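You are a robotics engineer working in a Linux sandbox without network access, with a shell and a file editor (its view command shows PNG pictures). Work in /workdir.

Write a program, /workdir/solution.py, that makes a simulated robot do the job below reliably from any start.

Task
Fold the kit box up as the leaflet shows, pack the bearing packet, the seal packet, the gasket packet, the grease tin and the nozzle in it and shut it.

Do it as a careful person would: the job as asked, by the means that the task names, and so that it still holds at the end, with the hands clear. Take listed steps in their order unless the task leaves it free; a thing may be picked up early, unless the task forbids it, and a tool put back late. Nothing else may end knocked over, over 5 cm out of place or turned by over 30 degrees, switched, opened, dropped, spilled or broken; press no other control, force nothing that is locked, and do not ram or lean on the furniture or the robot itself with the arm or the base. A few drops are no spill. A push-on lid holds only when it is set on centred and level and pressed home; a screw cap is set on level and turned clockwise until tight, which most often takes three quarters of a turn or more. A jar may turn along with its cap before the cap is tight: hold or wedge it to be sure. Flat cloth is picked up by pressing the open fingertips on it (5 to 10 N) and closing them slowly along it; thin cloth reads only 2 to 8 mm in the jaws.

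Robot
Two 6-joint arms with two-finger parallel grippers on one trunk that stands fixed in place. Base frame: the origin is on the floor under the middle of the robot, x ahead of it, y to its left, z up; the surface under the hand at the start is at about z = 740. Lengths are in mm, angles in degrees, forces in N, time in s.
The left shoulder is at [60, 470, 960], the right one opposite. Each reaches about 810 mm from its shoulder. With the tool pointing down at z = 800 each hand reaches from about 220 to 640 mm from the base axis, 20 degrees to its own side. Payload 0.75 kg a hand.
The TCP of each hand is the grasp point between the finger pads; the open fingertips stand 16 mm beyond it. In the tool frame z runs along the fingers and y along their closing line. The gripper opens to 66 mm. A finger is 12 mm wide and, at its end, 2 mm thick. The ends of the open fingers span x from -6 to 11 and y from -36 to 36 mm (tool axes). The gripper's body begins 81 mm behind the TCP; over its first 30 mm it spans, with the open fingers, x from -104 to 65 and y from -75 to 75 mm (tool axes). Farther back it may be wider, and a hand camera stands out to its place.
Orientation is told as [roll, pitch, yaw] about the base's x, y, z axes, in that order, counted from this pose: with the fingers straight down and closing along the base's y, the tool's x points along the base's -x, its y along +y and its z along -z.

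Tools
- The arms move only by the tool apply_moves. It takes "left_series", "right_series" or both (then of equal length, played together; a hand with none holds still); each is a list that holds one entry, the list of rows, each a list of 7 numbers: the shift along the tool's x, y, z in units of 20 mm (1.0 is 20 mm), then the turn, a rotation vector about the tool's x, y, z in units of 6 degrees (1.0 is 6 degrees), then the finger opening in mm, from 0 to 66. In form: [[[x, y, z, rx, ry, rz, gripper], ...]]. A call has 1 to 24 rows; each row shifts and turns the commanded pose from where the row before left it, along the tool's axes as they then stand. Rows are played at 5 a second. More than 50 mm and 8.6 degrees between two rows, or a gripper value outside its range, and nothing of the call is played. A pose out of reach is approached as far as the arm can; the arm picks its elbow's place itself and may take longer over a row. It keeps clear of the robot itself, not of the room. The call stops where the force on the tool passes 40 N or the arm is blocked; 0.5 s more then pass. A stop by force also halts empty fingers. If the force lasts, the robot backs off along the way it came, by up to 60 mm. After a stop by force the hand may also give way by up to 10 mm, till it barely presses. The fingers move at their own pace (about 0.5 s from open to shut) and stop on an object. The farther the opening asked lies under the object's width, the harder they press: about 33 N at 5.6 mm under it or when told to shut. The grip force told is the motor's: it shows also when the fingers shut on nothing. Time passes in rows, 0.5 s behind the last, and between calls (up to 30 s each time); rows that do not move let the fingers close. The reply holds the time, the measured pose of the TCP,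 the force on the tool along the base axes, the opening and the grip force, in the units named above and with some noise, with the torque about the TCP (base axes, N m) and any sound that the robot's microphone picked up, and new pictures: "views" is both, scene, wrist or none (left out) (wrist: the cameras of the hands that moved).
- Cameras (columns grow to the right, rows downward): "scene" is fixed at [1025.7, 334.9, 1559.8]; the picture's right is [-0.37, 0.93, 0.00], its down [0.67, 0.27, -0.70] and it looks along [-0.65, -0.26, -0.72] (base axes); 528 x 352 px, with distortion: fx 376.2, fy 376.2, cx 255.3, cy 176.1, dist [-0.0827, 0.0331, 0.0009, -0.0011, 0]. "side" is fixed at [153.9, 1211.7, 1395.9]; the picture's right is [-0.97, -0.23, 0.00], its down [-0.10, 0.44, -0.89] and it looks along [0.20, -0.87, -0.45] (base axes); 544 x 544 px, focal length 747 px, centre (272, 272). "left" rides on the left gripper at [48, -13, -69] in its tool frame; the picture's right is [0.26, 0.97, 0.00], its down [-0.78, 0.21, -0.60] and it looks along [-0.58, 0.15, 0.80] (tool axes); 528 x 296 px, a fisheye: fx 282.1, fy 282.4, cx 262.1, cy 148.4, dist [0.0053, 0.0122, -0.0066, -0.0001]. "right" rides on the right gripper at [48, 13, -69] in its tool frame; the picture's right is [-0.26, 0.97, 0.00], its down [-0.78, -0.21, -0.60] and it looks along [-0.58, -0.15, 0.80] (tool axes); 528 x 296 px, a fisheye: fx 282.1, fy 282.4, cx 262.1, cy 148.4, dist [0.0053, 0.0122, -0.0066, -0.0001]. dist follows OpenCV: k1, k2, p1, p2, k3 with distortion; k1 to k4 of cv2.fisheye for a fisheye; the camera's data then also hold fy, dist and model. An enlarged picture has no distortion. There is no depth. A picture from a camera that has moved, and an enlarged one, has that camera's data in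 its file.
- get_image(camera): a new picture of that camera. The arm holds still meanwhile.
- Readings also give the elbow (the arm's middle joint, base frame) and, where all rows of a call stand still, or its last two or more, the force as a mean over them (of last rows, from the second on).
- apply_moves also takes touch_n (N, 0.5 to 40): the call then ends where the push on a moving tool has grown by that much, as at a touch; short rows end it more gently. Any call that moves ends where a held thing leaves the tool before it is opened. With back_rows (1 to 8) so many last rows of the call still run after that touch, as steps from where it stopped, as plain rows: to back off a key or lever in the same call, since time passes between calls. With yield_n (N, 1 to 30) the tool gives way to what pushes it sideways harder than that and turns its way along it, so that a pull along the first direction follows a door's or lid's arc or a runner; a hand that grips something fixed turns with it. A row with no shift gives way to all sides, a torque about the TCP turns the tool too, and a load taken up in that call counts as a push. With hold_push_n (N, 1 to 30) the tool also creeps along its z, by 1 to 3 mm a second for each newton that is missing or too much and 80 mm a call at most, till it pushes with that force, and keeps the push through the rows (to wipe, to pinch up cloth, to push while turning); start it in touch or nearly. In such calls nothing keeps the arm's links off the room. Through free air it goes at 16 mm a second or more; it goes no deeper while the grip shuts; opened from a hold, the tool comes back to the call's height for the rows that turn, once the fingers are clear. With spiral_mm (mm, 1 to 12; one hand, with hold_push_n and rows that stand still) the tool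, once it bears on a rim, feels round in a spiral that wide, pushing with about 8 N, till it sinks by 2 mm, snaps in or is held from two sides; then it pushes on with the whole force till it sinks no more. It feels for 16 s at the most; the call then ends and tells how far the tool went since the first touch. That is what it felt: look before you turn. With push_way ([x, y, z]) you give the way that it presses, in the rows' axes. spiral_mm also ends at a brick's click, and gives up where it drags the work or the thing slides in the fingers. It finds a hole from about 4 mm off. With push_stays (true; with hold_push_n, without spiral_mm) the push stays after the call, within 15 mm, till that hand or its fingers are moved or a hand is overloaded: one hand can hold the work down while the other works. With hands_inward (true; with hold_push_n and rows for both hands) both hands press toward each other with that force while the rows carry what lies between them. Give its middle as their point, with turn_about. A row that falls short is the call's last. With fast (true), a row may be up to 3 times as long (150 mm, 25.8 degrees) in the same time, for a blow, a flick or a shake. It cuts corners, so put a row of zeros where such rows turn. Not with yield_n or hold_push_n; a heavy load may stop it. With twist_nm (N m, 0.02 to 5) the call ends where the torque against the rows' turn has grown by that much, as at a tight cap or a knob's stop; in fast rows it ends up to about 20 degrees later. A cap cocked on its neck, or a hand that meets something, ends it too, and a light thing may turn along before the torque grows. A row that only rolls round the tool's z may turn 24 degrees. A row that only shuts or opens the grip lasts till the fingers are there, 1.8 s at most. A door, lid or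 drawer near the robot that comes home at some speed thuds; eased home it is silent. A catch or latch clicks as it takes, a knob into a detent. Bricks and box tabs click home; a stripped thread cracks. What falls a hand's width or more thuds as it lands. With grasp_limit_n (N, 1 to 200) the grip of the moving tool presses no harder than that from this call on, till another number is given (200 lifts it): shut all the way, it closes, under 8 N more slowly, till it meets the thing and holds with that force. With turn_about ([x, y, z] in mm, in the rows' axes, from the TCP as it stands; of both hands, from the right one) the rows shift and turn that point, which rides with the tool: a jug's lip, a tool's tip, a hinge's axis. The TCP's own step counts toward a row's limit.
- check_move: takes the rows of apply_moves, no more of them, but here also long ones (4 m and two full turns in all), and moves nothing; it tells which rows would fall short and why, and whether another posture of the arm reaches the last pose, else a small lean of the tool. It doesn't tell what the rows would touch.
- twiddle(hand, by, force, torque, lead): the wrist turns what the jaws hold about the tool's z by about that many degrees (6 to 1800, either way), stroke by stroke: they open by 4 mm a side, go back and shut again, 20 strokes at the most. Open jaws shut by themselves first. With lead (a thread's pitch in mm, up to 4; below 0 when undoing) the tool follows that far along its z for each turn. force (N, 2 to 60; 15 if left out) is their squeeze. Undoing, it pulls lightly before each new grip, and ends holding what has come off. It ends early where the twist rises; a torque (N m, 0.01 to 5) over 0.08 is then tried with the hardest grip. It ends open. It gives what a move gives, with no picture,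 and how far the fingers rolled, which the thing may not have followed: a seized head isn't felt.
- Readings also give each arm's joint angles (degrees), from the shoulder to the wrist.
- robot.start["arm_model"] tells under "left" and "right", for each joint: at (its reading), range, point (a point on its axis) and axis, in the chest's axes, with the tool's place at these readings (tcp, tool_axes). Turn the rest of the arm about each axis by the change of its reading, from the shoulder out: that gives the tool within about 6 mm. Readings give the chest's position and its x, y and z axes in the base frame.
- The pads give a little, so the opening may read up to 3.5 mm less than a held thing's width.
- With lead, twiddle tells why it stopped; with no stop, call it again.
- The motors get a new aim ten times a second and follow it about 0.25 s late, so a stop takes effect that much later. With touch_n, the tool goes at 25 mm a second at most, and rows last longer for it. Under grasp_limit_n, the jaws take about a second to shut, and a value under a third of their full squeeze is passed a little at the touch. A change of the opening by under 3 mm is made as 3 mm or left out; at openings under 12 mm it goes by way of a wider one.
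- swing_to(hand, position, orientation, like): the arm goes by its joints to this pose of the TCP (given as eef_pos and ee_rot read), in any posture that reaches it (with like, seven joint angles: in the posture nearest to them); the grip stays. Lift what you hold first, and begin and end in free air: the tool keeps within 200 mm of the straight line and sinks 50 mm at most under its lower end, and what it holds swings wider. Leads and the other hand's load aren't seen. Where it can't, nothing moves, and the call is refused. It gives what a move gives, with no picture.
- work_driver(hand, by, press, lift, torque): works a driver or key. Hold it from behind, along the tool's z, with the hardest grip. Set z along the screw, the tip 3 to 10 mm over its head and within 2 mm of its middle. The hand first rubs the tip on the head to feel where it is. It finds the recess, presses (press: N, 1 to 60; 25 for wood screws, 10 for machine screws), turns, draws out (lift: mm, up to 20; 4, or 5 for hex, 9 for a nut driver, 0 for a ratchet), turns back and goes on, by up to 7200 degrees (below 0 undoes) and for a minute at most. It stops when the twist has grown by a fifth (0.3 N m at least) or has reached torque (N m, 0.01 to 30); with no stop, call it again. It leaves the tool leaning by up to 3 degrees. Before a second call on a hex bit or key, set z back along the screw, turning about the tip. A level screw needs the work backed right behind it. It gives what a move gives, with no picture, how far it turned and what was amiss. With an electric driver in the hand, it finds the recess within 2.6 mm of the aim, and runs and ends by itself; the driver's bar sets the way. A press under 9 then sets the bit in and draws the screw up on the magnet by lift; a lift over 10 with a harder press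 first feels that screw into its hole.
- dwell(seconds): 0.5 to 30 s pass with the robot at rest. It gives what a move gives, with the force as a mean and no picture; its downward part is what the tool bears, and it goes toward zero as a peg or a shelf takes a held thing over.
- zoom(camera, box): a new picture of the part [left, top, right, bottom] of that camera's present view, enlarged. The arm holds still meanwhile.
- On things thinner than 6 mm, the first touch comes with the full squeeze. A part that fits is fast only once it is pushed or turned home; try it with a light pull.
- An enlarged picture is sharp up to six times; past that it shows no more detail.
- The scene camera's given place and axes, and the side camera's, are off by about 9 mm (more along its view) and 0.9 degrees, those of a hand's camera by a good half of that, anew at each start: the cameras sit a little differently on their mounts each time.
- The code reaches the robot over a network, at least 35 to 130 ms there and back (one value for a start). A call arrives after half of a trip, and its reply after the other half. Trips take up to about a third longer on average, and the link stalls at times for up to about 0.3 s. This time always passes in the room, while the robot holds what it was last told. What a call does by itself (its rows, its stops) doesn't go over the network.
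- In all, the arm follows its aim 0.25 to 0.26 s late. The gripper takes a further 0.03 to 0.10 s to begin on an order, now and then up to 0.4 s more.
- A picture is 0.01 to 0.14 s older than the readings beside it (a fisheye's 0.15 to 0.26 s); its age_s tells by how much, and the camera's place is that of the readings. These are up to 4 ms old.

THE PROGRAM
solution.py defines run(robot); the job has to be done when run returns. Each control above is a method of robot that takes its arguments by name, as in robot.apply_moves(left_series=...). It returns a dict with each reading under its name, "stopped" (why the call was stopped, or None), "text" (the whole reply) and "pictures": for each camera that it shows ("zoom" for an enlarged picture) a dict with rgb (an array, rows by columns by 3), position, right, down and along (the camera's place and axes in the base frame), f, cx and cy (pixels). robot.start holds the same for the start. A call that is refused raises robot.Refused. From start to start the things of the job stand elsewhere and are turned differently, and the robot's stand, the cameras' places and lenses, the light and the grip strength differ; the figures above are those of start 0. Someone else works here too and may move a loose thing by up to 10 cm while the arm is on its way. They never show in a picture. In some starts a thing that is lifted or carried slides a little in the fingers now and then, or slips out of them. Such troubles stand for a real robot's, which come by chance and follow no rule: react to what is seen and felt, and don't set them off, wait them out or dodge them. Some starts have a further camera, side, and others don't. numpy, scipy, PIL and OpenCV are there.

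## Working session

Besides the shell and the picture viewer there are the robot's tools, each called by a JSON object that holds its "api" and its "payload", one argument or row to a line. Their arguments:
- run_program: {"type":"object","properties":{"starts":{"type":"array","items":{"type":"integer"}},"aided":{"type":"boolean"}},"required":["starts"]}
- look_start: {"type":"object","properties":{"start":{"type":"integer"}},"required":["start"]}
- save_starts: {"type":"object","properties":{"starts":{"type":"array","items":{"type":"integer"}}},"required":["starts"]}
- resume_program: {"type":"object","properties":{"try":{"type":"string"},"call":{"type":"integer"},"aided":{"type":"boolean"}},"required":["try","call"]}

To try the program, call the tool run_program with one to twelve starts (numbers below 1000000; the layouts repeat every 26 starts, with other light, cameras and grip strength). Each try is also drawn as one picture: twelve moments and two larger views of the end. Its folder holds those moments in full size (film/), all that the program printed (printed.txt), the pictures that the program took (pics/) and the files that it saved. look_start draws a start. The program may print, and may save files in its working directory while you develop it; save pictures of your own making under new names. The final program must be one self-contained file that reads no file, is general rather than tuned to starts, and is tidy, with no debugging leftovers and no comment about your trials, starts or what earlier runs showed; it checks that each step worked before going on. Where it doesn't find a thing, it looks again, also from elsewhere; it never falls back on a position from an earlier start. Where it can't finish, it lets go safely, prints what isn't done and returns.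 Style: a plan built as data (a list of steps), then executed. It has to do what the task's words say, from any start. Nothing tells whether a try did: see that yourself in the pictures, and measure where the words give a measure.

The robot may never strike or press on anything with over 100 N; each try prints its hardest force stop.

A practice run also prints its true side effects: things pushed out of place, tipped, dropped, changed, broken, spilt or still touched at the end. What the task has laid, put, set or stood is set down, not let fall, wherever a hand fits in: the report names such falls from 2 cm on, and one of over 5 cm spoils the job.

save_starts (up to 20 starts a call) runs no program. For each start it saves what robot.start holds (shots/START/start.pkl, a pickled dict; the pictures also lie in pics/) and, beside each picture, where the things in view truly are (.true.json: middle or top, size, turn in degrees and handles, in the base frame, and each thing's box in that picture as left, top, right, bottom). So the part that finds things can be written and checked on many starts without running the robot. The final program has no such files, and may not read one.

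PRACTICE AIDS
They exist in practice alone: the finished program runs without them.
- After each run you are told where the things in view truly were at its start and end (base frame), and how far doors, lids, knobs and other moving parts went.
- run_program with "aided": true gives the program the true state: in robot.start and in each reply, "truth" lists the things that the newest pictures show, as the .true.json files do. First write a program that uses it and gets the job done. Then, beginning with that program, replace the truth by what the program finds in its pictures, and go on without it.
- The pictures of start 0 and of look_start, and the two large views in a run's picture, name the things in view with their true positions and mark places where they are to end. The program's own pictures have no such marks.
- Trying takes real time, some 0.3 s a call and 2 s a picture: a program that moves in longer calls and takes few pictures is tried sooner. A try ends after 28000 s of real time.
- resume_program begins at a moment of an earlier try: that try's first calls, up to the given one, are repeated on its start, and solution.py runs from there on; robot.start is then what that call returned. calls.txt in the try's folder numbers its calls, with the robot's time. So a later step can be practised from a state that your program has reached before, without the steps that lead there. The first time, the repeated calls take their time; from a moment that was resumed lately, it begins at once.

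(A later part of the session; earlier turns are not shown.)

```bash
cd /workdir; sed -n 1,400p dev/fold.py
```

```text
# ---------------------------------------------------------------- holding and sliding the box

PROPS = [((0, 30), (0, -200)), ((0, 100), (60, -140)), ((0, 100), (-60, -140)), ((-40, 60), (-60, -180))]


def rest_angle(peak):
    """The angle that a crease springs back to."""
    return 0.6 * max(peak - 12, 0)


def prop_pose(arm, point, lean=0.0):
    """Shut fingertips on a point, leaning away from the shoulder as far as the reach asks."""
    lean = max(lean, (np.linalg.norm(point[:2] - arm.shoulder[:2]) - 550) / 3.2)
    return placed(point, tool_axes(leaning(arm.away(point), lean), -arm.away(point)), TIP)


def stand_pose(box, point, toward, lean):
    """Shut fingertips on a point of the box, pointing toward its front (1) or back (-1), the camera on the robot's side."""
    return placed(box.at(*point), tool_axes(leaning(box.way(0, toward), lean), box.way(-1, 0)), TIP)


def hold_down(rig, spots, force):
    """Stand shut fingertips on {arm: pose} and press."""
    for arm, pose in spots.items():
        rig.travel(arm, pose.shifted(HOVER * EZ), 0)
    rig.play({arm: rig.line(arm, [pose.shifted(8 * EZ)]) for arm, pose in spots.items()}, rest=1)
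    for arm in spots:
        rig.settle(arm, 2)
    rig.play({arm: rig.line(arm, [pose, pose], pace=4, push=[NO_PUSH, -force * EZ]) for arm, pose in spots.items()})


def lift_off(rig, *arms):
    """Take the press off and rise."""
    rig.play({arm: rig.line(arm, [arm.eased().shifted(up * EZ) for up in (0, 12, HOVER)]) for arm in arms})


def steady(rig, arm, way, within=2.0):
    """Push harder or less along a level direction, till the fingertips have got to where they were sent."""
    for _ in range(2):
        miss = (arm.target()(TIP) - arm.pose()(TIP)) @ way
        if abs(miss) > within:
            rig.move(arm, arm.target(), push=arm.push + way * np.clip(miss / 3.5, -1.5, 1.5), rest=2)


def held_up(arm):
    """How far the fingertips stay above where they were sent."""
    return arm.pose()(TIP)[2] - arm.target()(TIP)[2]


def way_home(job):
    """The box at each stage of its way to the working place."""
    step = np.r_[job.home[:2] - job.box.place[:2], wrap(job.home[2] - job.box.place[2])]
    count = int(max(np.linalg.norm(step[:2]), 4 * abs(step[2])) / 8) + 2
    return [Box(job.box.place + step * i / count) for i in range(count + 1)]


def slide_box(job):
    """Slide the box to its working place under the fingertips of both hands."""
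    rig, boxes = job.rig, way_home(job)

    def awkwardness(spots):
        tips = [(arm, box.at(*spot)) for arm, spot in zip((job.fore, job.aft), spots) for box in boxes]
        return max(max(np.linalg.norm(tip[:2] - arm.shoulder[:2]) - 660, 5 * (285 - tip[0]), 0) for arm, tip in tips)

    spots = min(PROPS if job.box.angles["front wall"] < 5 else PROPS[::3], key=awkwardness)
    ways = {arm: [prop_pose(arm, box.at(*spot, CARD)) for box in boxes] for arm, spot in zip((job.fore, job.aft), spots)}
    job.make_way(job.fore)
    hold_down(rig, {arm: way[0] for arm, way in ways.items()}, 9)
    tracks = {}
    for arm, way in ways.items():
        pushes = [3 * unit(b(TIP) - a(TIP) + 1e-6) - 9 * EZ for a, b in zip(way, way[1:])]
        tracks[arm] = [rig.line(arm, [pose], push=push)[-1] for pose, push in zip(way, pushes[:1] + pushes)]
    rig.play(tracks, rest=1)
    for _ in range(2):
        misses = {arm: (way[-1](TIP) - arm.pose()(TIP)) * (1, 1, 0) for arm, way in ways.items()}
        log("   slide miss", *[miss[:2].round() for miss in misses.values()])  # dev
        if max(map(np.linalg.norm, misses.values())) > 5:
            rig.play({arm: rig.line(arm, [way[-1]], push=arm.push + np.clip(misses[arm] / 6, -2, 2)) for arm, way in ways.items()}, rest=2)
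    job.move_box(job.home)
    lift_off(rig, *ways)


def draw_tray(job):
    """Take the tray by its doubled front wall and draw it to its working place."""
    rig, arm, way = job.rig, job.fore, []
    for box in way_home(job):
        point = box.at(0, 76.5, 38)
        way.append(placed(point, tool_axes(prop_pose(arm, point).R[:, 2], box.way(-1, 0)), TIP))
    job.make_way(arm)
    pinch(rig, arm, way[0], 32, 25)
    rig.move(arm, way[1:], rest=2)
    for axis in (EX, EY):
        steady(rig, arm, axis, 4)
    job.move_box(job.home)
    rig.move(arm, arm.eased(), rest=1)
    unpinch(rig, arm, 30)


def strayed(job):
    return max(np.linalg.norm(job.box.place[:2] - job.home[:2]), 4 * abs(wrap(job.box.place[2] - job.home[2])))


def centre_box(job, arm=None):
    """Bring the blank to its working place if it has strayed."""
    for slides in range(6):
        if strayed(job) < (8 if job.retrying and slides == 0 else 16):
            return
        slide_box(job)
        job.look(arm or job.fore)
    raise Failed("the box doesn't slide to its working place")


def centre_tray(job):
    """Bring the folded tray back if it has been pushed well off its working place."""
    for _ in range(3):
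        if strayed(job) < 40:
            return
        for part in job.parts.values():
            if not part.floor and np.linalg.norm(part.place[:2] - job.home[:2]) < 190:
                set_aside(job, part)
        draw_tray(job)
        job.look(job.fore, 0)


# ---------------------------------------------------------------- folding a flap that lies on the bench

RECESS = 5.8
LEVEL = -2.7
SQUEEZES = [11, 18, 30, 24, 30, 30, 14, 30]
STANCES = {"near side": ((0, 1), 50), "far side": ((0, 1), 45), "inner wall": ((-1, 0), 0), "lid flap": ((-1, 0), 0),
           "near wing": ((0, -1), 0), "far wing": ((0, -1), 0)}


class Straddle:
    """A hand over a crease: one fingertip presses the panel inside it, the other works the flap.

    The hand rolls about the pressing fingertip, which stands 'inside' mm from the crease."""

    def __init__(self, rig, arm, box, name):
        (_, point, out, _), (eye, along) = PANELS[name], STANCES[name]
        self.rig, self.arm, self.eye, self.out = rig, arm, box.way(*eye), box.way(*out)
        self.crease = box.at(*point) + along * self.eye
        self.width, self.angle = FLAP_WIDTH[name.split()[-1]], max(box.angles[name], 0)
        self.press = float(np.clip(25 + 11 * self.out @ arm.away(self.crease), 17, 33 if self.angle < 5 else 26))
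        self.inside = self.bias = 0.0
        self.slant = min([*range(0, 25, 2), -4, -8], key=self.strain)

    def strain(self, slant):
        """How hard a whole stroke is for the arm if the hand also leans along the crease by 'slant'."""
        self.slant = slant
        stroke = [self.pose(roll, 66 - 0.7 * roll).shifted(-(5 + roll * (10 + self.angle / 2) / 38) * self.out) for roll in (0, 14, 26, 38)]
        return max(self.arm.strain([self.pose(0, 66, HOVER).shifted(-5 * self.out)] + stroke), 0.7)

    def pose(self, roll, opening, height=CARD):
        c, s = cos_sin(roll + self.bias)
        tip = self.crease - self.inside * self.out + height * EZ
        axes = tool_axes(leaning(self.out, roll + self.bias) - np.tan(np.radians(self.slant)) * self.eye, self.eye)
        return placed(tip + (c * self.out + s * EZ) * opening / 2, axes, TIP + 4.8 * np.sign(self.slant) * EX)

    def edge(self, roll, angle):
        """The flap's outer corner, across the jaws and up the fingers from the pressing fingertip."""
        (c, s), (cr, sr) = cos_sin(angle), cos_sin(roll)
        corner = vec(self.inside + self.width * c + s * CARD / 2, self.width * s - (1 + c) * CARD / 2)
        return corner @ (cr, sr), corner @ (-sr, cr)

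    def opening(self, roll, angle):
        """The opening at which the outer finger holds the flap at this angle."""
        across, up = self.edge(roll, angle)
        at_edge = across - np.tan(np.radians(RECESS)) * max(up, 0)
        if angle < roll + 80:
            return at_edge
        c, s = cos_sin(angle)
        return max(at_edge, (self.inside * s + CARD / 2 * (1 + c)) / max(cos_sin(angle - roll)[1], 0.05))

    def carried(self, roll):
        """The stage at this roll while the flap's edge doesn't slide on the finger."""
        angles = np.arange(self.angle, 110)
        angle = np.interp(self.edge(LEVEL, self.angle)[1], [self.edge(roll, a)[1] for a in angles], angles)
        return roll, self.opening(roll, angle)

    def go(self, stages, press, grip=None, lead=0.0, **options):
        """Move through (roll, opening) stages; the fingers are told 'grip', or 'lead' mm less than the opening. False if cut short."""
        grips = [float(np.clip(opening - lead, 0, 66)) for _, opening in stages] if grip is None else grip
        try:
            return self.rig.move(self.arm, [self.pose(*stage) for stage in stages], grips, 8, 4.5, -press * EZ, **options)
        except Failed:
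            return False

    def land(self, span, press):
        """Come down astride the flap, its edge 'span' mm from the pressing fingertip."""
        self.inside = min(span - self.opening(LEVEL, max(self.angle - 3, 0)), self.width + 1)
        self.rig.travel(self.arm, self.pose(0, 66, HOVER), 66)
        self.rig.move(self.arm, self.pose(LEVEL, 66, 10), 66)
        self.rig.settle(self.arm, 1.5)
        return self.go([(LEVEL, 66)], 0) and self.go([(LEVEL, 66)], press)

    def leave(self):
        """Ease the press, open the fingers about the pressing one, roll back and rise."""
        width, along = self.arm.width, self.arm.target().R[:, 2]
        roll = np.degrees(np.arctan2(along @ self.out, -along[2])) - self.bias
        self.inside -= (self.arm.pose().p - self.pose(roll, width).p) @ self.out
        self.go([(roll, width)], 9, lead=1)
        self.go([(roll, opening) for opening in np.linspace(width, 66, int((66 - width) / 4) + 2)[1:]] + [(0, 66)], 9)
        self.rig.move(self.arm, [self.pose(0, 66), self.pose(0, 66, HOVER)], 66)

    def catch(self):
        """Close the fingers on the flap's edge. If they miss it, roll toward the finger that slid and try again."""
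        for _ in range(4):
            if not self.go([self.carried(LEVEL)], self.press, 46, rest=5, grasp_limit_n=9):
                return False
            if self.arm.width > 53:
                return True
            slid = (self.arm.pose().p - self.pose(LEVEL, self.arm.width).p) @ self.out
            log("   missed", round(self.bias, 1), self.arm.width, "slid", round(slid))  # dev
            self.go([(LEVEL, 66)], 9, rest=2)
            self.bias += 1.4 if slid > 11 else -1.4
            self.go([(LEVEL, 66)], self.press)
        return False

    def lift(self, squeeze, peak):
        """Catch the edge of a low flap and roll it up as far as the arm reaches; bend it on if it yields to the squeeze."""
        arm = self.arm
        if self.land(63, self.press) and self.catch():
            caught = arm.width  # dev
            breaking = [self.carried(roll) for roll in np.r_[-2, -2, np.arange(-1, 16, 1.5)]]
            if self.go(breaking, self.press, arm.width - 12, grasp_limit_n=squeeze):
                if arm.squeeze > 3:
                    stages = [self.carried(roll) for roll in np.arange(16, 47, 2.0)]
                    stages = [stage for stage in stages if arm.solve(self.pose(*stage).shifted(-12 * self.out)) is not None]
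                    self.go(stages or breaking[-1:], self.press, arm.width - 16, grasp_limit_n=10)
                elif self.angle > 18:
                    self.bend((15, self.angle + 30), peak)
            log("   lift", self.slant, squeeze, round(self.press), "caught", caught, "end", arm.width, arm.squeeze)  # dev
        self.leave()

    def bend(self, start, peak):
        """Close the fingers from a roll and an angle of the flap till that is bent to 'peak', or as far as the jaws allow."""
        peak = min(peak, 62 + 3 * self.inside)
        way = np.r_[np.linspace(start, (33, peak - 22), 10)[1:], np.linspace((33, peak - 22), (29, peak), 5)[1:]]
        self.go([(roll, self.opening(roll, angle)) for roll, angle in way], min(self.press, 22), lead=6, rest=2, grasp_limit_n=30)

    def fold(self, peak):
        """Close the fingers on a flap that stands clear of the bench and bend it; roll it up if they jam on its edge."""
        press = min(self.press, 22)
        if self.land(62, press):
            way = np.linspace((LEVEL, self.angle), (LEVEL, self.angle + 22), 5)
            stages = [(roll, self.opening(roll, angle)) for roll, angle in way]
            if self.go(stages, press, lead=2, rest=1, grasp_limit_n=16):
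                if self.arm.width < stages[-1][1] + 5:
                    self.bend(way[-1], peak)
                else:
                    self.go([self.carried(roll) for roll in np.arange(0, 45, 2.0)], press, self.arm.width - 10, grasp_limit_n=10)
            log("   fold", round(self.inside), round(peak), "end", self.arm.width, self.arm.squeeze)  # dev
        self.leave()


def raise_flap(job, name, peak, enough):
    """Work a flap that lies on the bench, stroke by stroke, till it rests at 'enough' degrees."""
    arm, stalls = job.aft if PANELS[name][0] == "lid" else job.fore, 0
    for _ in range(10):
        before = job.box.angles[name]
        if before >= enough - 2 * min(stalls, 3):
            return
        centre_box(job, arm)
        job.make_way(arm)
        hand = Straddle(job.rig, arm, job.box, name)
        if before < 28:
            job.expect({name: before + 15}, *([{name: 62}] if before > 18 else []))
            hand.lift(SQUEEZES[stalls % len(SQUEEZES)], peak)
        else:
            job.expect({name: max(before, 65)})
            hand.fold(peak)
        job.look(arm)
        stalls += job.box.angles[name] < before + 5
    if job.box.angles[name] < enough - 6:
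        raise Failed(f"the {name} doesn't stay up")


def pinch(rig, arm, grasp, opening, squeeze, back=50):
    """Come in along the fingers and shut them on the card."""
    rig.travel(arm, grasp.shifted(-back * grasp.R[:, 2]), opening)
    rig.move(arm, grasp, pace=12)
    rig.move(arm, grasp, 0, rest=2, grasp_limit_n=squeeze)
    log("   pinch", arm.width, arm.squeeze)  # dev


def unpinch(rig, arm, opening, back=50):
    here = arm.target()
    rig.move(arm, here, opening, rest=1)
    rig.move(arm, here.shifted(-back * here.R[:, 2]))


def break_far_crease(job):
    """Hold the far side flat and tip the blank up by the near side, which makes the far crease give."""
    rig, box, arm = job.rig, job.box, job.fore
    if box.angles["far side"] < 6:
        centre_box(job)
        frame = box.frames({"near side": 75})["near side"]
        along = frame.R @ unit(vec(1, -0.45, 0))
        grasp = placed(frame(vec(-133.2, 40, CARD / 2)) + 26 * along, tool_axes(along, frame.R @ EY), TIP)
        rig.travel(arm, grasp.shifted(-50 * along), 36)
        hold_down(rig, {job.aft: prop_pose(job.aft, box.at(120, -88, CARD), 10)}, 22)
        job.expect({"far side": 10, "near side": box.angles["near side"], "far wing": 10})
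        pinch(rig, arm, grasp, 36, 20)
        arc = [grasp.about(box.at(86.5, 0, CARD / 2), np.cross(EZ, box.way(1, 0)), a) for a in np.arange(3, 55, 3)]
        arc = [pose for pose in arc if arm.strain([pose]) < 1.05]
        log("   arc", 3 * len(arc))  # dev
        rig.move(arm, arc, rest=1)
        rig.move(arm, arc[::-2] + [grasp])
        unpinch(rig, arm, 36)
        lift_off(rig, job.aft)
        job.look(arm)
    if box.angles["far side"] < 4:
        raise Failed("the far side's crease hasn't given")


# ---------------------------------------------------------------- the ears

def turn_ear(job, arm, name, peak=150):
    """Pinch an ear by its top edge and swing it in about its crease, with its side upright."""
    rig, box = job.rig, job.box
    side, (x, y), (_, out), _ = PANELS[name]

    def pose(side_angle, angle, eye):
        spot = box.frames({side: side_angle, name: angle})[name](vec(np.sign(x) * 116.5, y + out * 31, CARD / 2))
        outward, away = box.frames({side: 90, name: angle})[name].R @ (out * EY), arm.away(spot) * (x > 0)
        return placed(spot, tool_axes(0.18 * (outward @ away) * outward + 0.06 * away - EZ, eye * outward), TIP)

    angles = np.linspace(box.angles[name], peak, 19)
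    eye = min((1, -1), key=lambda eye: arm.strain(pose(90, angle, eye) for angle in angles))
    pinch(rig, arm, pose(max(box.angles[side], 80), angles[0], eye), 44, 12, 45)
    rig.move(arm, [pose(88, angle, eye) for angle in angles[1:]], spin=8.4, rest=1)
    rig.move(arm, [pose(80, angle, eye) for angle in np.linspace(peak, rest_angle(peak), 9)[1:]], spin=8.4)
    unpinch(rig, arm, 30, 55)


def press_ear(job, arm, name):
    """Sweep an ear on round with one finger and press it toward its side, the other finger outside that."""
    rig, box = job.rig, job.box
    side, (x, y), (_, out), _ = PANELS[name]
    axes = tool_axes(box.way(0, -0.2 * out, -1), box.way(0, out))

    def stages(angles):
        c, s = cos_sin(angles)
        openings = np.maximum(34 * s + 9, 12.5)
        middles = np.sign(x) * (88 + 30 * cos_sin(box.angles[side])[0] + 5 * s - openings / 2)
        return [placed(box.at(*spot, 29), axes, TIP) for spot in zip(middles, y + out * (34 * c + 4))], list(openings)

    poses, openings = stages(np.linspace(box.angles[name] - 22, 174, 13))
    rig.travel(arm, poses[0].shifted(50 * EZ), openings[0])
    rig.move(arm, poses[0], pace=12)
    rig.move(arm, poses[1:], openings[1:], rest=3, grasp_limit_n=14)
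    poses, openings = stages(np.linspace(159, 84, 6))
    rig.move(arm, poses + [poses[-1].shifted(55 * EZ)], openings + openings[-1:])


def fold_ears(job, end, enough):
    """Fold the two ears of one end in, while the other hand holds the box down."""
    arm, holder, spot = (job.fore, job.aft, -170) if end == "front" else (job.aft, job.fore, 150)
    box = job.box
    for turns in range(5):
        low = [name for name in (f"near {end} ear", f"far {end} ear") if box.angles[name] < enough - 3 * max(turns - 2, 0)]
        if not low:
            return
        centre_box(job, arm)
        job.make_way(holder)
        hold_down(job.rig, {holder: prop_pose(holder, box.at(0, spot, CARD))}, 22)
        job.expect({name: 77 if box.angles[name] < 55 else 87 for name in low})
        for name in low:
            (turn_ear if box.angles[name] < 55 else press_ear)(job, arm, name)
        lift_off(job.rig, holder)
        job.look(arm, 50 if end == "front" else -70)
    raise Failed(f"the {end} ears don't stay in")


# ---------------------------------------------------------------- the front wall

FRONT = ("front wall", "wall top", "inner wall")
LOCKED = {"front wall": 89.5, "wall top": 87, "inner wall": 92}
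TRAY = {**{f"{word} {name}": 89.5 for word in SIDES.values() for name in ("side", "front ear")}, "near back ear": 87, "far back ear": 87}


def crease_wall_top(job):
    """Press the inner wall flat back onto the front wall, which makes the crease between that and the wall's top give."""
    rig, box, arm = job.rig, job.box, job.fore

    def pose(top, inner):
        point = box.frames({"wall top": top, "inner wall": inner})["inner wall"](vec(0, 170.3, 0))
        return stand_pose(box, box.base().inverse()(point), -1, 16)

    centre_box(job)
    job.make_way(job.aft)
    hold_down(rig, {job.aft: prop_pose(job.aft, box.at(0, -110, CARD))}, 16)
    way = [pose(0, inner) for inner in np.linspace(box.angles["inner wall"] - 22, 152, 12)]
    job.expect({"wall top": 9, "inner wall": 85})
    rig.travel(arm, way[0].shifted(box.way(0, 15, 50)), 0)
    rig.move(arm, way[0], pace=12)
    rig.move(arm, way[1:], push=box.way(0, -1, -1))
```

```bash
cd /workdir; sed -n 400,782p dev/fold.py
```

```text
    rig.move(arm, way[1:], push=box.way(0, -1, -1))
    rig.move(arm, pose(28, 154), pace=3, push=-22 * EZ, rest=3)
    trace(job, "flat")  # dev
    rig.move(arm, [arm.target()] + way[::-2] + [way[0].shifted(box.way(0, 15, 50))])
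    lift_off(rig, job.aft)
    job.look(arm)


def raise_front_wall(job):
    """Pull the front wall up by the standing inner wall: first with the base held down beside the crease, then from farther off."""
    rig, box, arm = job.rig, job.box, job.fore

    def pose(wall, slope):
        frame = box.frames({"front wall": wall, "inner wall": slope - box.angles["wall top"] - wall})["inner wall"]
        return placed(frame(vec(0, 157, CARD / 2)), tool_axes(frame.R @ vec(wall / 200, -1, 0), box.way(-1, 0)), TIP)

    if box.angles["front wall"] < 25:
        centre_box(job)
        start = box.angles["front wall"], min(sum(box.angles[name] for name in FRONT), 80 if box.angles["front wall"] < 8 else 112)
        grasp = pose(*start)
        rig.travel(arm, grasp.shifted(-50 * grasp.R[:, 2]), 50)
        rig.move(arm, grasp, pace=12)
        job.expect({"front wall": 38, "inner wall": 65})
        if start[0] < 8:
            hold_down(rig, {job.aft: prop_pose(job.aft, box.at(0, 15, CARD), 20)}, 28)
            rig.move(arm, grasp, 0, rest=2, grasp_limit_n=30)
            way, start = np.linspace(start, (45, 90), 12), (22, 90)
            pulls = [np.interp(wall, (0, 8, 20, 40), (0, 7, 7, 2)) * EZ for wall, _ in way]
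            rig.move(arm, [pose(*stage) for stage in way], push=pulls, rest=1)
            rig.move(arm, pose(*start))
            lift_off(rig, job.aft)
        hold_down(rig, {job.aft: prop_pose(job.aft, box.at(0, -130, CARD))}, 22)
        rig.move(arm, arm.target(), 0, rest=2, grasp_limit_n=20)
        rig.move(arm, [pose(*stage).shifted(-2 * EZ) for stage in np.linspace(start, (90, 124), 14)[1:]], push=box.way(0, -2), rest=1)
        trace(job, "raised")  # dev
        rig.move(arm, [pose(*stage) for stage in np.linspace((90, 124), (46, 108), 6)[1:]])
        unpinch(rig, arm, 44, 40)
        lift_off(rig, job.aft)
        job.look(arm)
    if box.angles["front wall"] < 25:
        raise Failed("the front wall doesn't stay up")


def roll_wall_over(job, x):
    """Stand the front wall up with one fingertip and fold the inner wall down over the ears with the other, then squeeze the two together.

    The ears stick up until the inner wall has pressed them down, and for that the front wall has to lean back a little."""
    rig, box, arm = job.rig, job.box, job.fore
    wall, top, inner = (box.angles[name] for name in FRONT)

    def stage(wall, top, inner, up, lean=None, opening=66):
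        frames = box.frames(dict(zip(FRONT, (wall, top, inner))))
        outer = frames["front wall"](vec(x, 81.5 + up, 0))
        across = frames["inner wall"](vec(x, 165, 0)) - outer if lean is None else opening * box.way(0, *cos_sin(180 - lean))
        return placed(outer + across / 2, tool_axes(np.cross(box.way(box.flip, 0), across), box.way(-1, 0)), TIP), np.linalg.norm(across)

    def fold(start, end, push):
        poses, openings = zip(*(stage(*each) for each in np.linspace(start, end, 6)))
        rig.move(arm, list(poses), list(openings), push=list(np.linspace(arm.push, push, 7)[1:]), rest=2, grasp_limit_n=30)
        trace(job, f"fold {end[0]} {arm.push @ box.way(0, 1):.1f}")  # dev
        return end

    def squeeze():
        for opening, height in ((22, 22), (16, 20), (11, 19), (9, 18)):
            grasp = placed(box.at(x, 83 - opening / 2, height), tool_axes(-EZ, box.way(-1, 0)), TIP)
            rig.move(arm, grasp, opening - 7, pace=2, push=-6 * EZ, rest=2, grasp_limit_n=200)
        for _ in range(4):
            trace(job, "squeezed")  # dev
            if not 10.5 < arm.width < 24 or held_up(arm) > 27:
                break
            rig.move(arm, grasp, arm.width + 6, push=-9 * EZ, rest=3)
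            rig.move(arm, grasp, 0, push=-9 * EZ, rest=4)
        return 6 < arm.width < 15 and held_up(arm) < 18

    lean = float(np.clip(46 + 0.6 * (76 - top - inner), 38, 56))
    way = [stage(angle, top, inner, 34, lean)[0] for angle in np.linspace(wall - 14, 91, 14)]
    rig.travel(arm, way[0].shifted(-50 * way[0].R[:, 2]), 66)
    rig.move(arm, way[0], pace=12)
    rig.move(arm, way[1:], push=[box.way(0, -force) for force in np.linspace(0.2, 3.2, 13)], rest=2)
    steady(rig, arm, box.way(0, 1), 3)
    trace(job, f"stood {arm.push @ box.way(0, 1):.1f}")  # dev
    openings = [61, 56, 51]
    rig.move(arm, [stage(91, top, inner, 34, lean, opening)[0] for opening in openings], openings, push=arm.push, rest=1, grasp_limit_n=30)
    top = max(top, 13)
    last = fold((90, top, min(inner, 100 - top), 34), (90, top, 110 - top, 33), box.way(0, -2, -1.5))
    for back in (78, 75, 80):
        last = fold(last, (back, top, 203 - back - top, 32), box.way(0, 0.8, -3.5))
        for end, sideways in (((82, 15, 116, 31), 0), ((85, 17, 125, 29), 0), ((90, 20, 132, 26), -1)):
            steady(rig, arm, box.way(0, 1))
            last = fold(last, end, arm.push * (1, 1, 0) + box.way(0, sideways, -4.5))
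        if held_up(arm) < 19 and squeeze():
            return
    raise Failed("the inner wall hasn't come down over the ears")


def press_tabs_home(job):
    """Press on the doubled wall's top with one hand while the other squeezes and loosens it, till the tabs click."""
    rig, box, fore, aft = job.rig, job.box, job.fore, job.aft
    axes, seen_at, crest, landed = tool_axes(leaning(box.way(1, 0.35), 28), box.way(0.35, -1)), fore.pose().p, 79.0, False
    hold = fore.eased()
    rig.travel(aft, placed(box.at(-88, 36, 103), axes, TIP), 0)
    for press in (30, 32, 34, 29, 35, 32, 35, 32):
        try:
            rig.move(fore, hold, 15, rest=2, grasp_limit_n=5)
            rig.move(fore, hold, 0, rest=8, grasp_limit_n=5)
            if not landed:
                top = placed(box.at(-68, crest + (fore.pose().p - seen_at) @ box.way(0, 1), 51), axes, TIP)
                rig.move(aft, top.shifted(10 * EZ), pace=10)
                rig.settle(aft)
                rig.move(aft, top, pace=3, rest=1)
            for force in (12, press):
                rig.move(aft, top, push=-force * EZ, rest=3)
                across, height = (aft.pose()(TIP) - top(TIP)) @ np.column_stack([box.way(0, 1), EZ])
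                landed = height > -6
                if not landed:
                    crest += 2.5 if across < 0 else -2.5
                    rig.move(aft, [aft.eased(), aft.eased().shifted(12 * EZ)], rest=1)
                    break
            trace(job, f"pressed {crest}")  # dev
            if landed:
                rig.move(fore, hold, 0, rest=5, grasp_limit_n=30)
                rig.move(fore, hold, 14, rest=5, grasp_limit_n=5)
                if "click" in rig.heard:
                    break
                rig.move(fore, hold, 20, push=-4 * EZ, rest=4)
                rig.move(aft, top, push=-2 * EZ, rest=1)
                rig.move(fore, hold, 0, rest=5, grasp_limit_n=30)
                trace(job, "again")  # dev
        except Stopped:
            pass
    if "click" in rig.heard and landed:
        try:
            rig.move(fore, hold, 18, rest=3)
            rig.move(aft, top, push=-27 * EZ, rest=4)
            trace(job, "seated")  # dev
        except Stopped:
            pass
    clear = aft.eased().shifted(14 * EZ)
    rig.move(aft, [aft.eased(), clear, clear.shifted(box.way(-30, -35, 35))])
    rig.move(fore, hold, 24, rest=2)
    job.make_way(fore)
    lift_off(rig, fore)


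def lock_front_wall(job):
    """Fold the wall's top and the inner wall down over the ears, and lock the tabs in the base."""
    rig, box = job.rig, job.box
    job.finished |= set(TRAY)
    if box.angles["front wall"] < 85:
        centre_box(job)
        job.make_way(job.aft)
        hold_down(rig, {job.aft: stand_pose(box, (-4, -48, CARD), 1, 30)}, 22)
        sprung = {"front wall": 52, "wall top": max(box.angles["wall top"], 12), "inner wall": 82, **{name: box.angles[name] for name in TRAY}}
        try:
            rig.heard = ""
            roll_wall_over(job, 45)
            lift_off(rig, job.aft)
            box.angles.update(TRAY, **dict(zip(FRONT, (91, 59, 121))))
            job.finished |= set(FRONT)
            sprung["wall top"] = 38
            job.look(job.aft, -110)
            press_tabs_home(job)
            if "click" not in rig.heard:
                raise Failed("the tabs haven't clicked")
        finally:
            job.finished -= set(FRONT)
            box.angles.update(sprung)
            job.expect({**LOCKED, **TRAY} if "click" in rig.heard else sprung)
        job.look(job.fore)
    if box.angles["front wall"] < 85:
        raise Failed("the front wall hasn't locked")
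    box.angles.update(LOCKED)
    job.finished |= set(FRONT)


# ---------------------------------------------------------------- the back wall and the lid

RAISED = {"back wall": 37, "lid": 8}
SPRUNG = {"back wall": 50, "lid": 53}
SHUT = {"back wall": 88, "lid": 92}


def crease_flap(job):
    """Fold the lid's flap up, and back a little if it stands too steep to rub on the front wall and hold the lid."""
    rig, box, arm = job.rig, job.box, job.aft
    raise_flap(job, "lid flap", 132, 60)
    if box.angles["lid flap"] > 79:
        way = [stand_pose(box, box.base().inverse()(box.frames({"lid flap": angle})["lid flap"](vec(0, -314, CARD))), -1, 20)
               for angle in np.linspace(box.angles["lid flap"] + 25, 36, 10)]
        job.make_way(job.fore)
        hold_down(rig, {job.fore: prop_pose(job.fore, box.at(0, -20, CARD))}, 14)
        job.expect({"lid flap": 68})
        rig.travel(arm, way[0].shifted(50 * EZ), 0)
        rig.move(arm, way, pace=12, rest=2)
        rig.move(arm, way[::-3] + [way[0].shifted(50 * EZ)])
        lift_off(rig, job.fore)
        job.look(arm)
    if box.angles["lid flap"] > 84:
        raise Failed("the flap stands too steep")


def on_lid(box, wall, lid, back, lean=25):
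    """Steep shut fingers with their tips on the lid's outside, so far from its crease."""
    return stand_pose(box, box.base().inverse()(box.frames({"back wall": wall, "lid": lid})["lid"](vec(-25, -129 - back, 0))), 1, lean)


def behind_lid(box, wall, lid, off=0.0, lean=25):
    """Steep shut fingers behind the lid's end, or on its top once it leans forward."""
    edge = box.frames({"back wall": wall, "lid": lid})["lid"](vec(-25, -282.6, -2 - off))
    c, s = cos_sin(max(wall + lid, 90))
    return stand_pose(box, box.base().inverse()(edge) + 28 * vec(0, c, -s), 1, lean)


def before_lid(box, y, z):
    """Shut fingers that point at the box from the front, their tips at (y, z)."""
    return stand_pose(box, (-15, y, z), -1, 38)


def reach_behind(job, pose):
    job.rig.travel(job.aft, pose.shifted(job.box.way(0, -30, 90)), 0)
    job.rig.move(job.aft, [pose.shifted(job.box.way(0, -30, -5)), pose])


def push_lid(job, *corners, **options):
    """Lead the lid from behind along straight lines through (back wall, lid) angles."""
    way = [stage for a, b in zip(corners, corners[1:]) for stage in np.linspace(a, b, int(np.abs(np.subtract(b, a)).sum() / 5.5) + 2)[1:]]
    job.rig.move(job.aft, [behind_lid(job.box, *stage) for stage in way], **options)


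def raise_back_wall(job):
    """Hold the tray down, lift the lid by its near wing, then push it from behind till the back wall stands and the lid's crease gives."""
    rig, box, arm = job.rig, job.box, job.aft

    def pose(wall, lid):
        frame = box.frames({"back wall": wall, "lid": lid})["near wing"]
        return placed(frame(vec(-100, -225, CARD / 2)), tool_axes(leaning(box.way(0, 1), 40 - 0.5 * (wall + lid)), box.way(0, -1)), TIP)

    job.finished |= {"lid flap", "near wing", "far wing"}
    if box.angles["back wall"] < 10:
        centre_box(job, arm)
    job.make_way(job.fore)
    hold_down(rig, {job.fore: stand_pose(box, (45, 27, CARD), -1, 20)}, 22)
    if box.angles["back wall"] < 20:
        job.expect({"back wall": 25, "lid": 0})
        pinch(rig, arm, pose(box.angles["back wall"], box.angles["lid"]), 36, 14, 55)
        pulls = [np.interp(i, (0, 1, 6), (1, 2.5, 0.7)) * EZ for i in range(13)]
        rig.move(arm, [pose(wall, 3) for wall in np.linspace(box.angles["back wall"], 66, 14)[1:]], push=pulls, rest=1)
        trace(job, "lifted")  # dev
        rig.move(arm, [pose(wall, 0) for wall in np.linspace(66, 30, 7)[1:]])
        unpinch(rig, arm, 30, 55)
        job.look(arm)
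        if box.angles["back wall"] < 12:
            raise Failed("the back wall's crease hasn't given")
    reach_behind(job, behind_lid(box, box.angles["back wall"], box.angles["lid"]))
    job.expect(RAISED)
    push_lid(job, (box.angles["back wall"], box.angles["lid"]), (90, 0), rest=1)
    push_lid(job, (90, 0), (90, 28), push=box.way(0, 2), rest=1)
    trace(job, "broken")  # dev
    push_lid(job, (90, 28), (90, 8), (40, 6))
    rig.move(arm, [arm.target().shifted(box.way(0, -25)), arm.target().shifted(box.way(0, -30, 70))])
    box.angles.update(job.guesses[0])
    lift_off(rig, job.fore)
    job.look(arm)
    if box.angles["back wall"] < 20:
        raise Failed("the back wall doesn't stay up")


def lid_gap(box, shots):
    """The degrees that the lid lacks of lying level: there its print looks alike from both sides. 90 if it stands open."""
    spots = np.dstack([*np.meshgrid(np.arange(-66.0, 67), np.arange(-259.0, -146)), np.zeros((113, 133))])
    views = [(View(picture, pose), np.dstack([picture["rgb"].mean(2), fingers]).astype("f4")) for picture, pose, fingers in shots[:2]]
    slips = np.hypot(*np.meshgrid(np.arange(-5, 6), np.arange(-5, 6)))

    def likeness(gap):
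        points = box.frames({"back wall": 88, "lid": 92 - gap})["lid"](spots)
        patches = [sample(image, view.project(points)) for view, image in views]
        a, b = ((cv2.GaussianBlur(patch, (0, 0), 1.5) - cv2.GaussianBlur(patch, (0, 0), 4))[..., 0]
                * (ndimage.maximum_filter(patch[..., 1], 17) < 0.1) for patch in patches)
        return np.max(cv2.matchTemplate(a, b[5:-5, 5:-5], cv2.TM_CCORR_NORMED) - 0.006 * slips**2)

    score, gap = max((likeness(gap), gap) for gap in np.arange(-6.0, 15))
    log("   lid", round(float(score), 2), gap)  # dev
    return gap if score > 0.42 else 90.0


def look_at_lid(job):
    """Find out how the lid stands; gives its gap."""
    job.expect(SHUT, SPRUNG)
    gap = lid_gap(job.box, job.look(job.fore, 0))
    if gap < 90:
        job.box.angles.update(SHUT, lid=92 - gap)
    else:
        job.expect(SPRUNG, RAISED)
        job.look(job.aft)
    return gap


def lower_lid(job):
    """Bring the lid down from behind till the wings are in, while the other hand stands on the bench as a stop for the box."""
    rig, box, fore, aft = job.rig, job.box, job.fore, job.aft
    wall, lid = box.angles["back wall"], box.angles["lid"]
    rig.travel(fore, before_lid(box, 105, 60), 0)
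    rig.move(fore, before_lid(box, 89, 10), rest=1)
    rig.settle(fore, 1.5)
    rig.move(fore, [before_lid(box, 89, 1.5)] * 2, pace=4, push=[NO_PUSH, -10 * EZ])
    if lid < 35:
        reach_behind(job, behind_lid(box, wall, lid))
        push_lid(job, (wall, lid), (88, max(lid, 10)), (88, 58), rest=1)
    else:
        way = [on_lid(box, *angles, 30, 42) for angles in np.linspace((wall - 8, lid), (89, lid + 11), 9)]
        reach_behind(job, way[0])
        rig.move(aft, way, push=box.way(0, 1.2), rest=1)
        trace(job, "wall up")  # dev
        rig.move(aft, [on_lid(box, 89, lid + 11, 55, 36), on_lid(box, 89, 61, 90, 30), behind_lid(box, 88, 64)], pace=7, rest=1)
    trace(job, "half")  # dev
    if np.linalg.norm(fore.pose().p - fore.target().p) > 14:
        raise Failed("the box has slid")
    rig.move(fore, [fore.eased(), before_lid(box, 100, 16), before_lid(box, 112, 70)])


def tuck_flap(job):
    """Use the fingers as a shoehorn: carry the flap's edge back over the front wall, then lower the lid so that it slides in.

    Pushed at its very edge, the flap bends before the box slides."""
    rig, box, fore, aft = job.rig, job.box, job.fore, job.aft

    def both(*stages, force=0, rest=1):
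        """Lead both hands through stages of (the fingertips' y, their z, the lid's angle), the lid pressed against the fingers."""
        way = [stage for a, b in zip(stages, stages[1:]) for stage in np.linspace(a, b, 4)[1:]]
        rig.play({fore: rig.line(fore, [before_lid(box, y, z) for y, z, _ in way], push=box.way(0, -0.6, force)),
                  aft: rig.line(aft, [behind_lid(box, 88, lid, lean=38) for _, _, lid in way], push=-force * EZ)}, rest)

    for y in (61, 55):
        rig.move(fore, [before_lid(box, 112, 84), before_lid(box, 104, 80)], rest=1)
        rig.settle(fore, 1.5)
        rig.move(aft, [behind_lid(box, 88, lid, lean=lean) for lid, lean in ((64, 29), (68, 34), (71, 38))], pace=10, rest=1)
        trace(job, "lowered")  # dev
        if held_up(aft) > 14:
            raise Failed("the wings don't go in")
        both((104, 80, 71), (93, 73, 71), (83, 65, 71), (73, 59, 70.5), (y, 55, 70))
        trace(job, "tucked")  # dev
        both((y, 55, 70), (y, 54, 75), (y + 1, 53, 79), force=2.5)
        trace(job, "entered")  # dev
        if held_up(aft) > 4:
            both((y + 1, 53, 79), (y + 1, 53, 80), force=6, rest=2)
            trace(job, "pressed")  # dev
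        both((y + 1, 54, 80), (67, 55, 84.5), (82, 63, 84.5), (125, 85, 84.5), rest=0)
        trace(job, "left")  # dev
        if held_up(aft) < 10:
            return
        rig.move(aft, behind_lid(box, 88, 66, lean=30), pace=10)
    raise Failed("the flap doesn't go in")


def press_lid_home(job):
    """Press the lid down and draw it back a little."""
    rig, box, arm = job.rig, job.box, job.aft
    for push in ((0, 0, -3), (0, 0, -8), (0, -3.5, -12)):
        rig.move(arm, behind_lid(box, 89, 91, -2), pace=4, push=box.way(*push), rest=2)
    trace(job, "home")  # dev
    rig.move(arm, [arm.eased(), arm.eased().shifted(20 * EZ)], pace=3)
    lift_off(rig, arm)


def shut_lid(job):
    """Lower the lid, tuck its flap in and press it home; see that it stays shut with the hands clear."""
    gap = look_at_lid(job) if job.retrying else 90
    for presses in range(3):
        if gap <= 1 + presses:
            break
        if gap == 90:
            centre_tray(job)
            job.make_way(job.fore)
            job.expect(SHUT, SPRUNG, RAISED)
            lower_lid(job)
            tuck_flap(job)
        else:
            job.make_way(job.aft)
            job.rig.travel(job.aft, behind_lid(job.box, 88, 72), 0)
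        press_lid_home(job)
        gap = look_at_lid(job)
    if gap > 3:
        raise Failed("the lid isn't shut")
```

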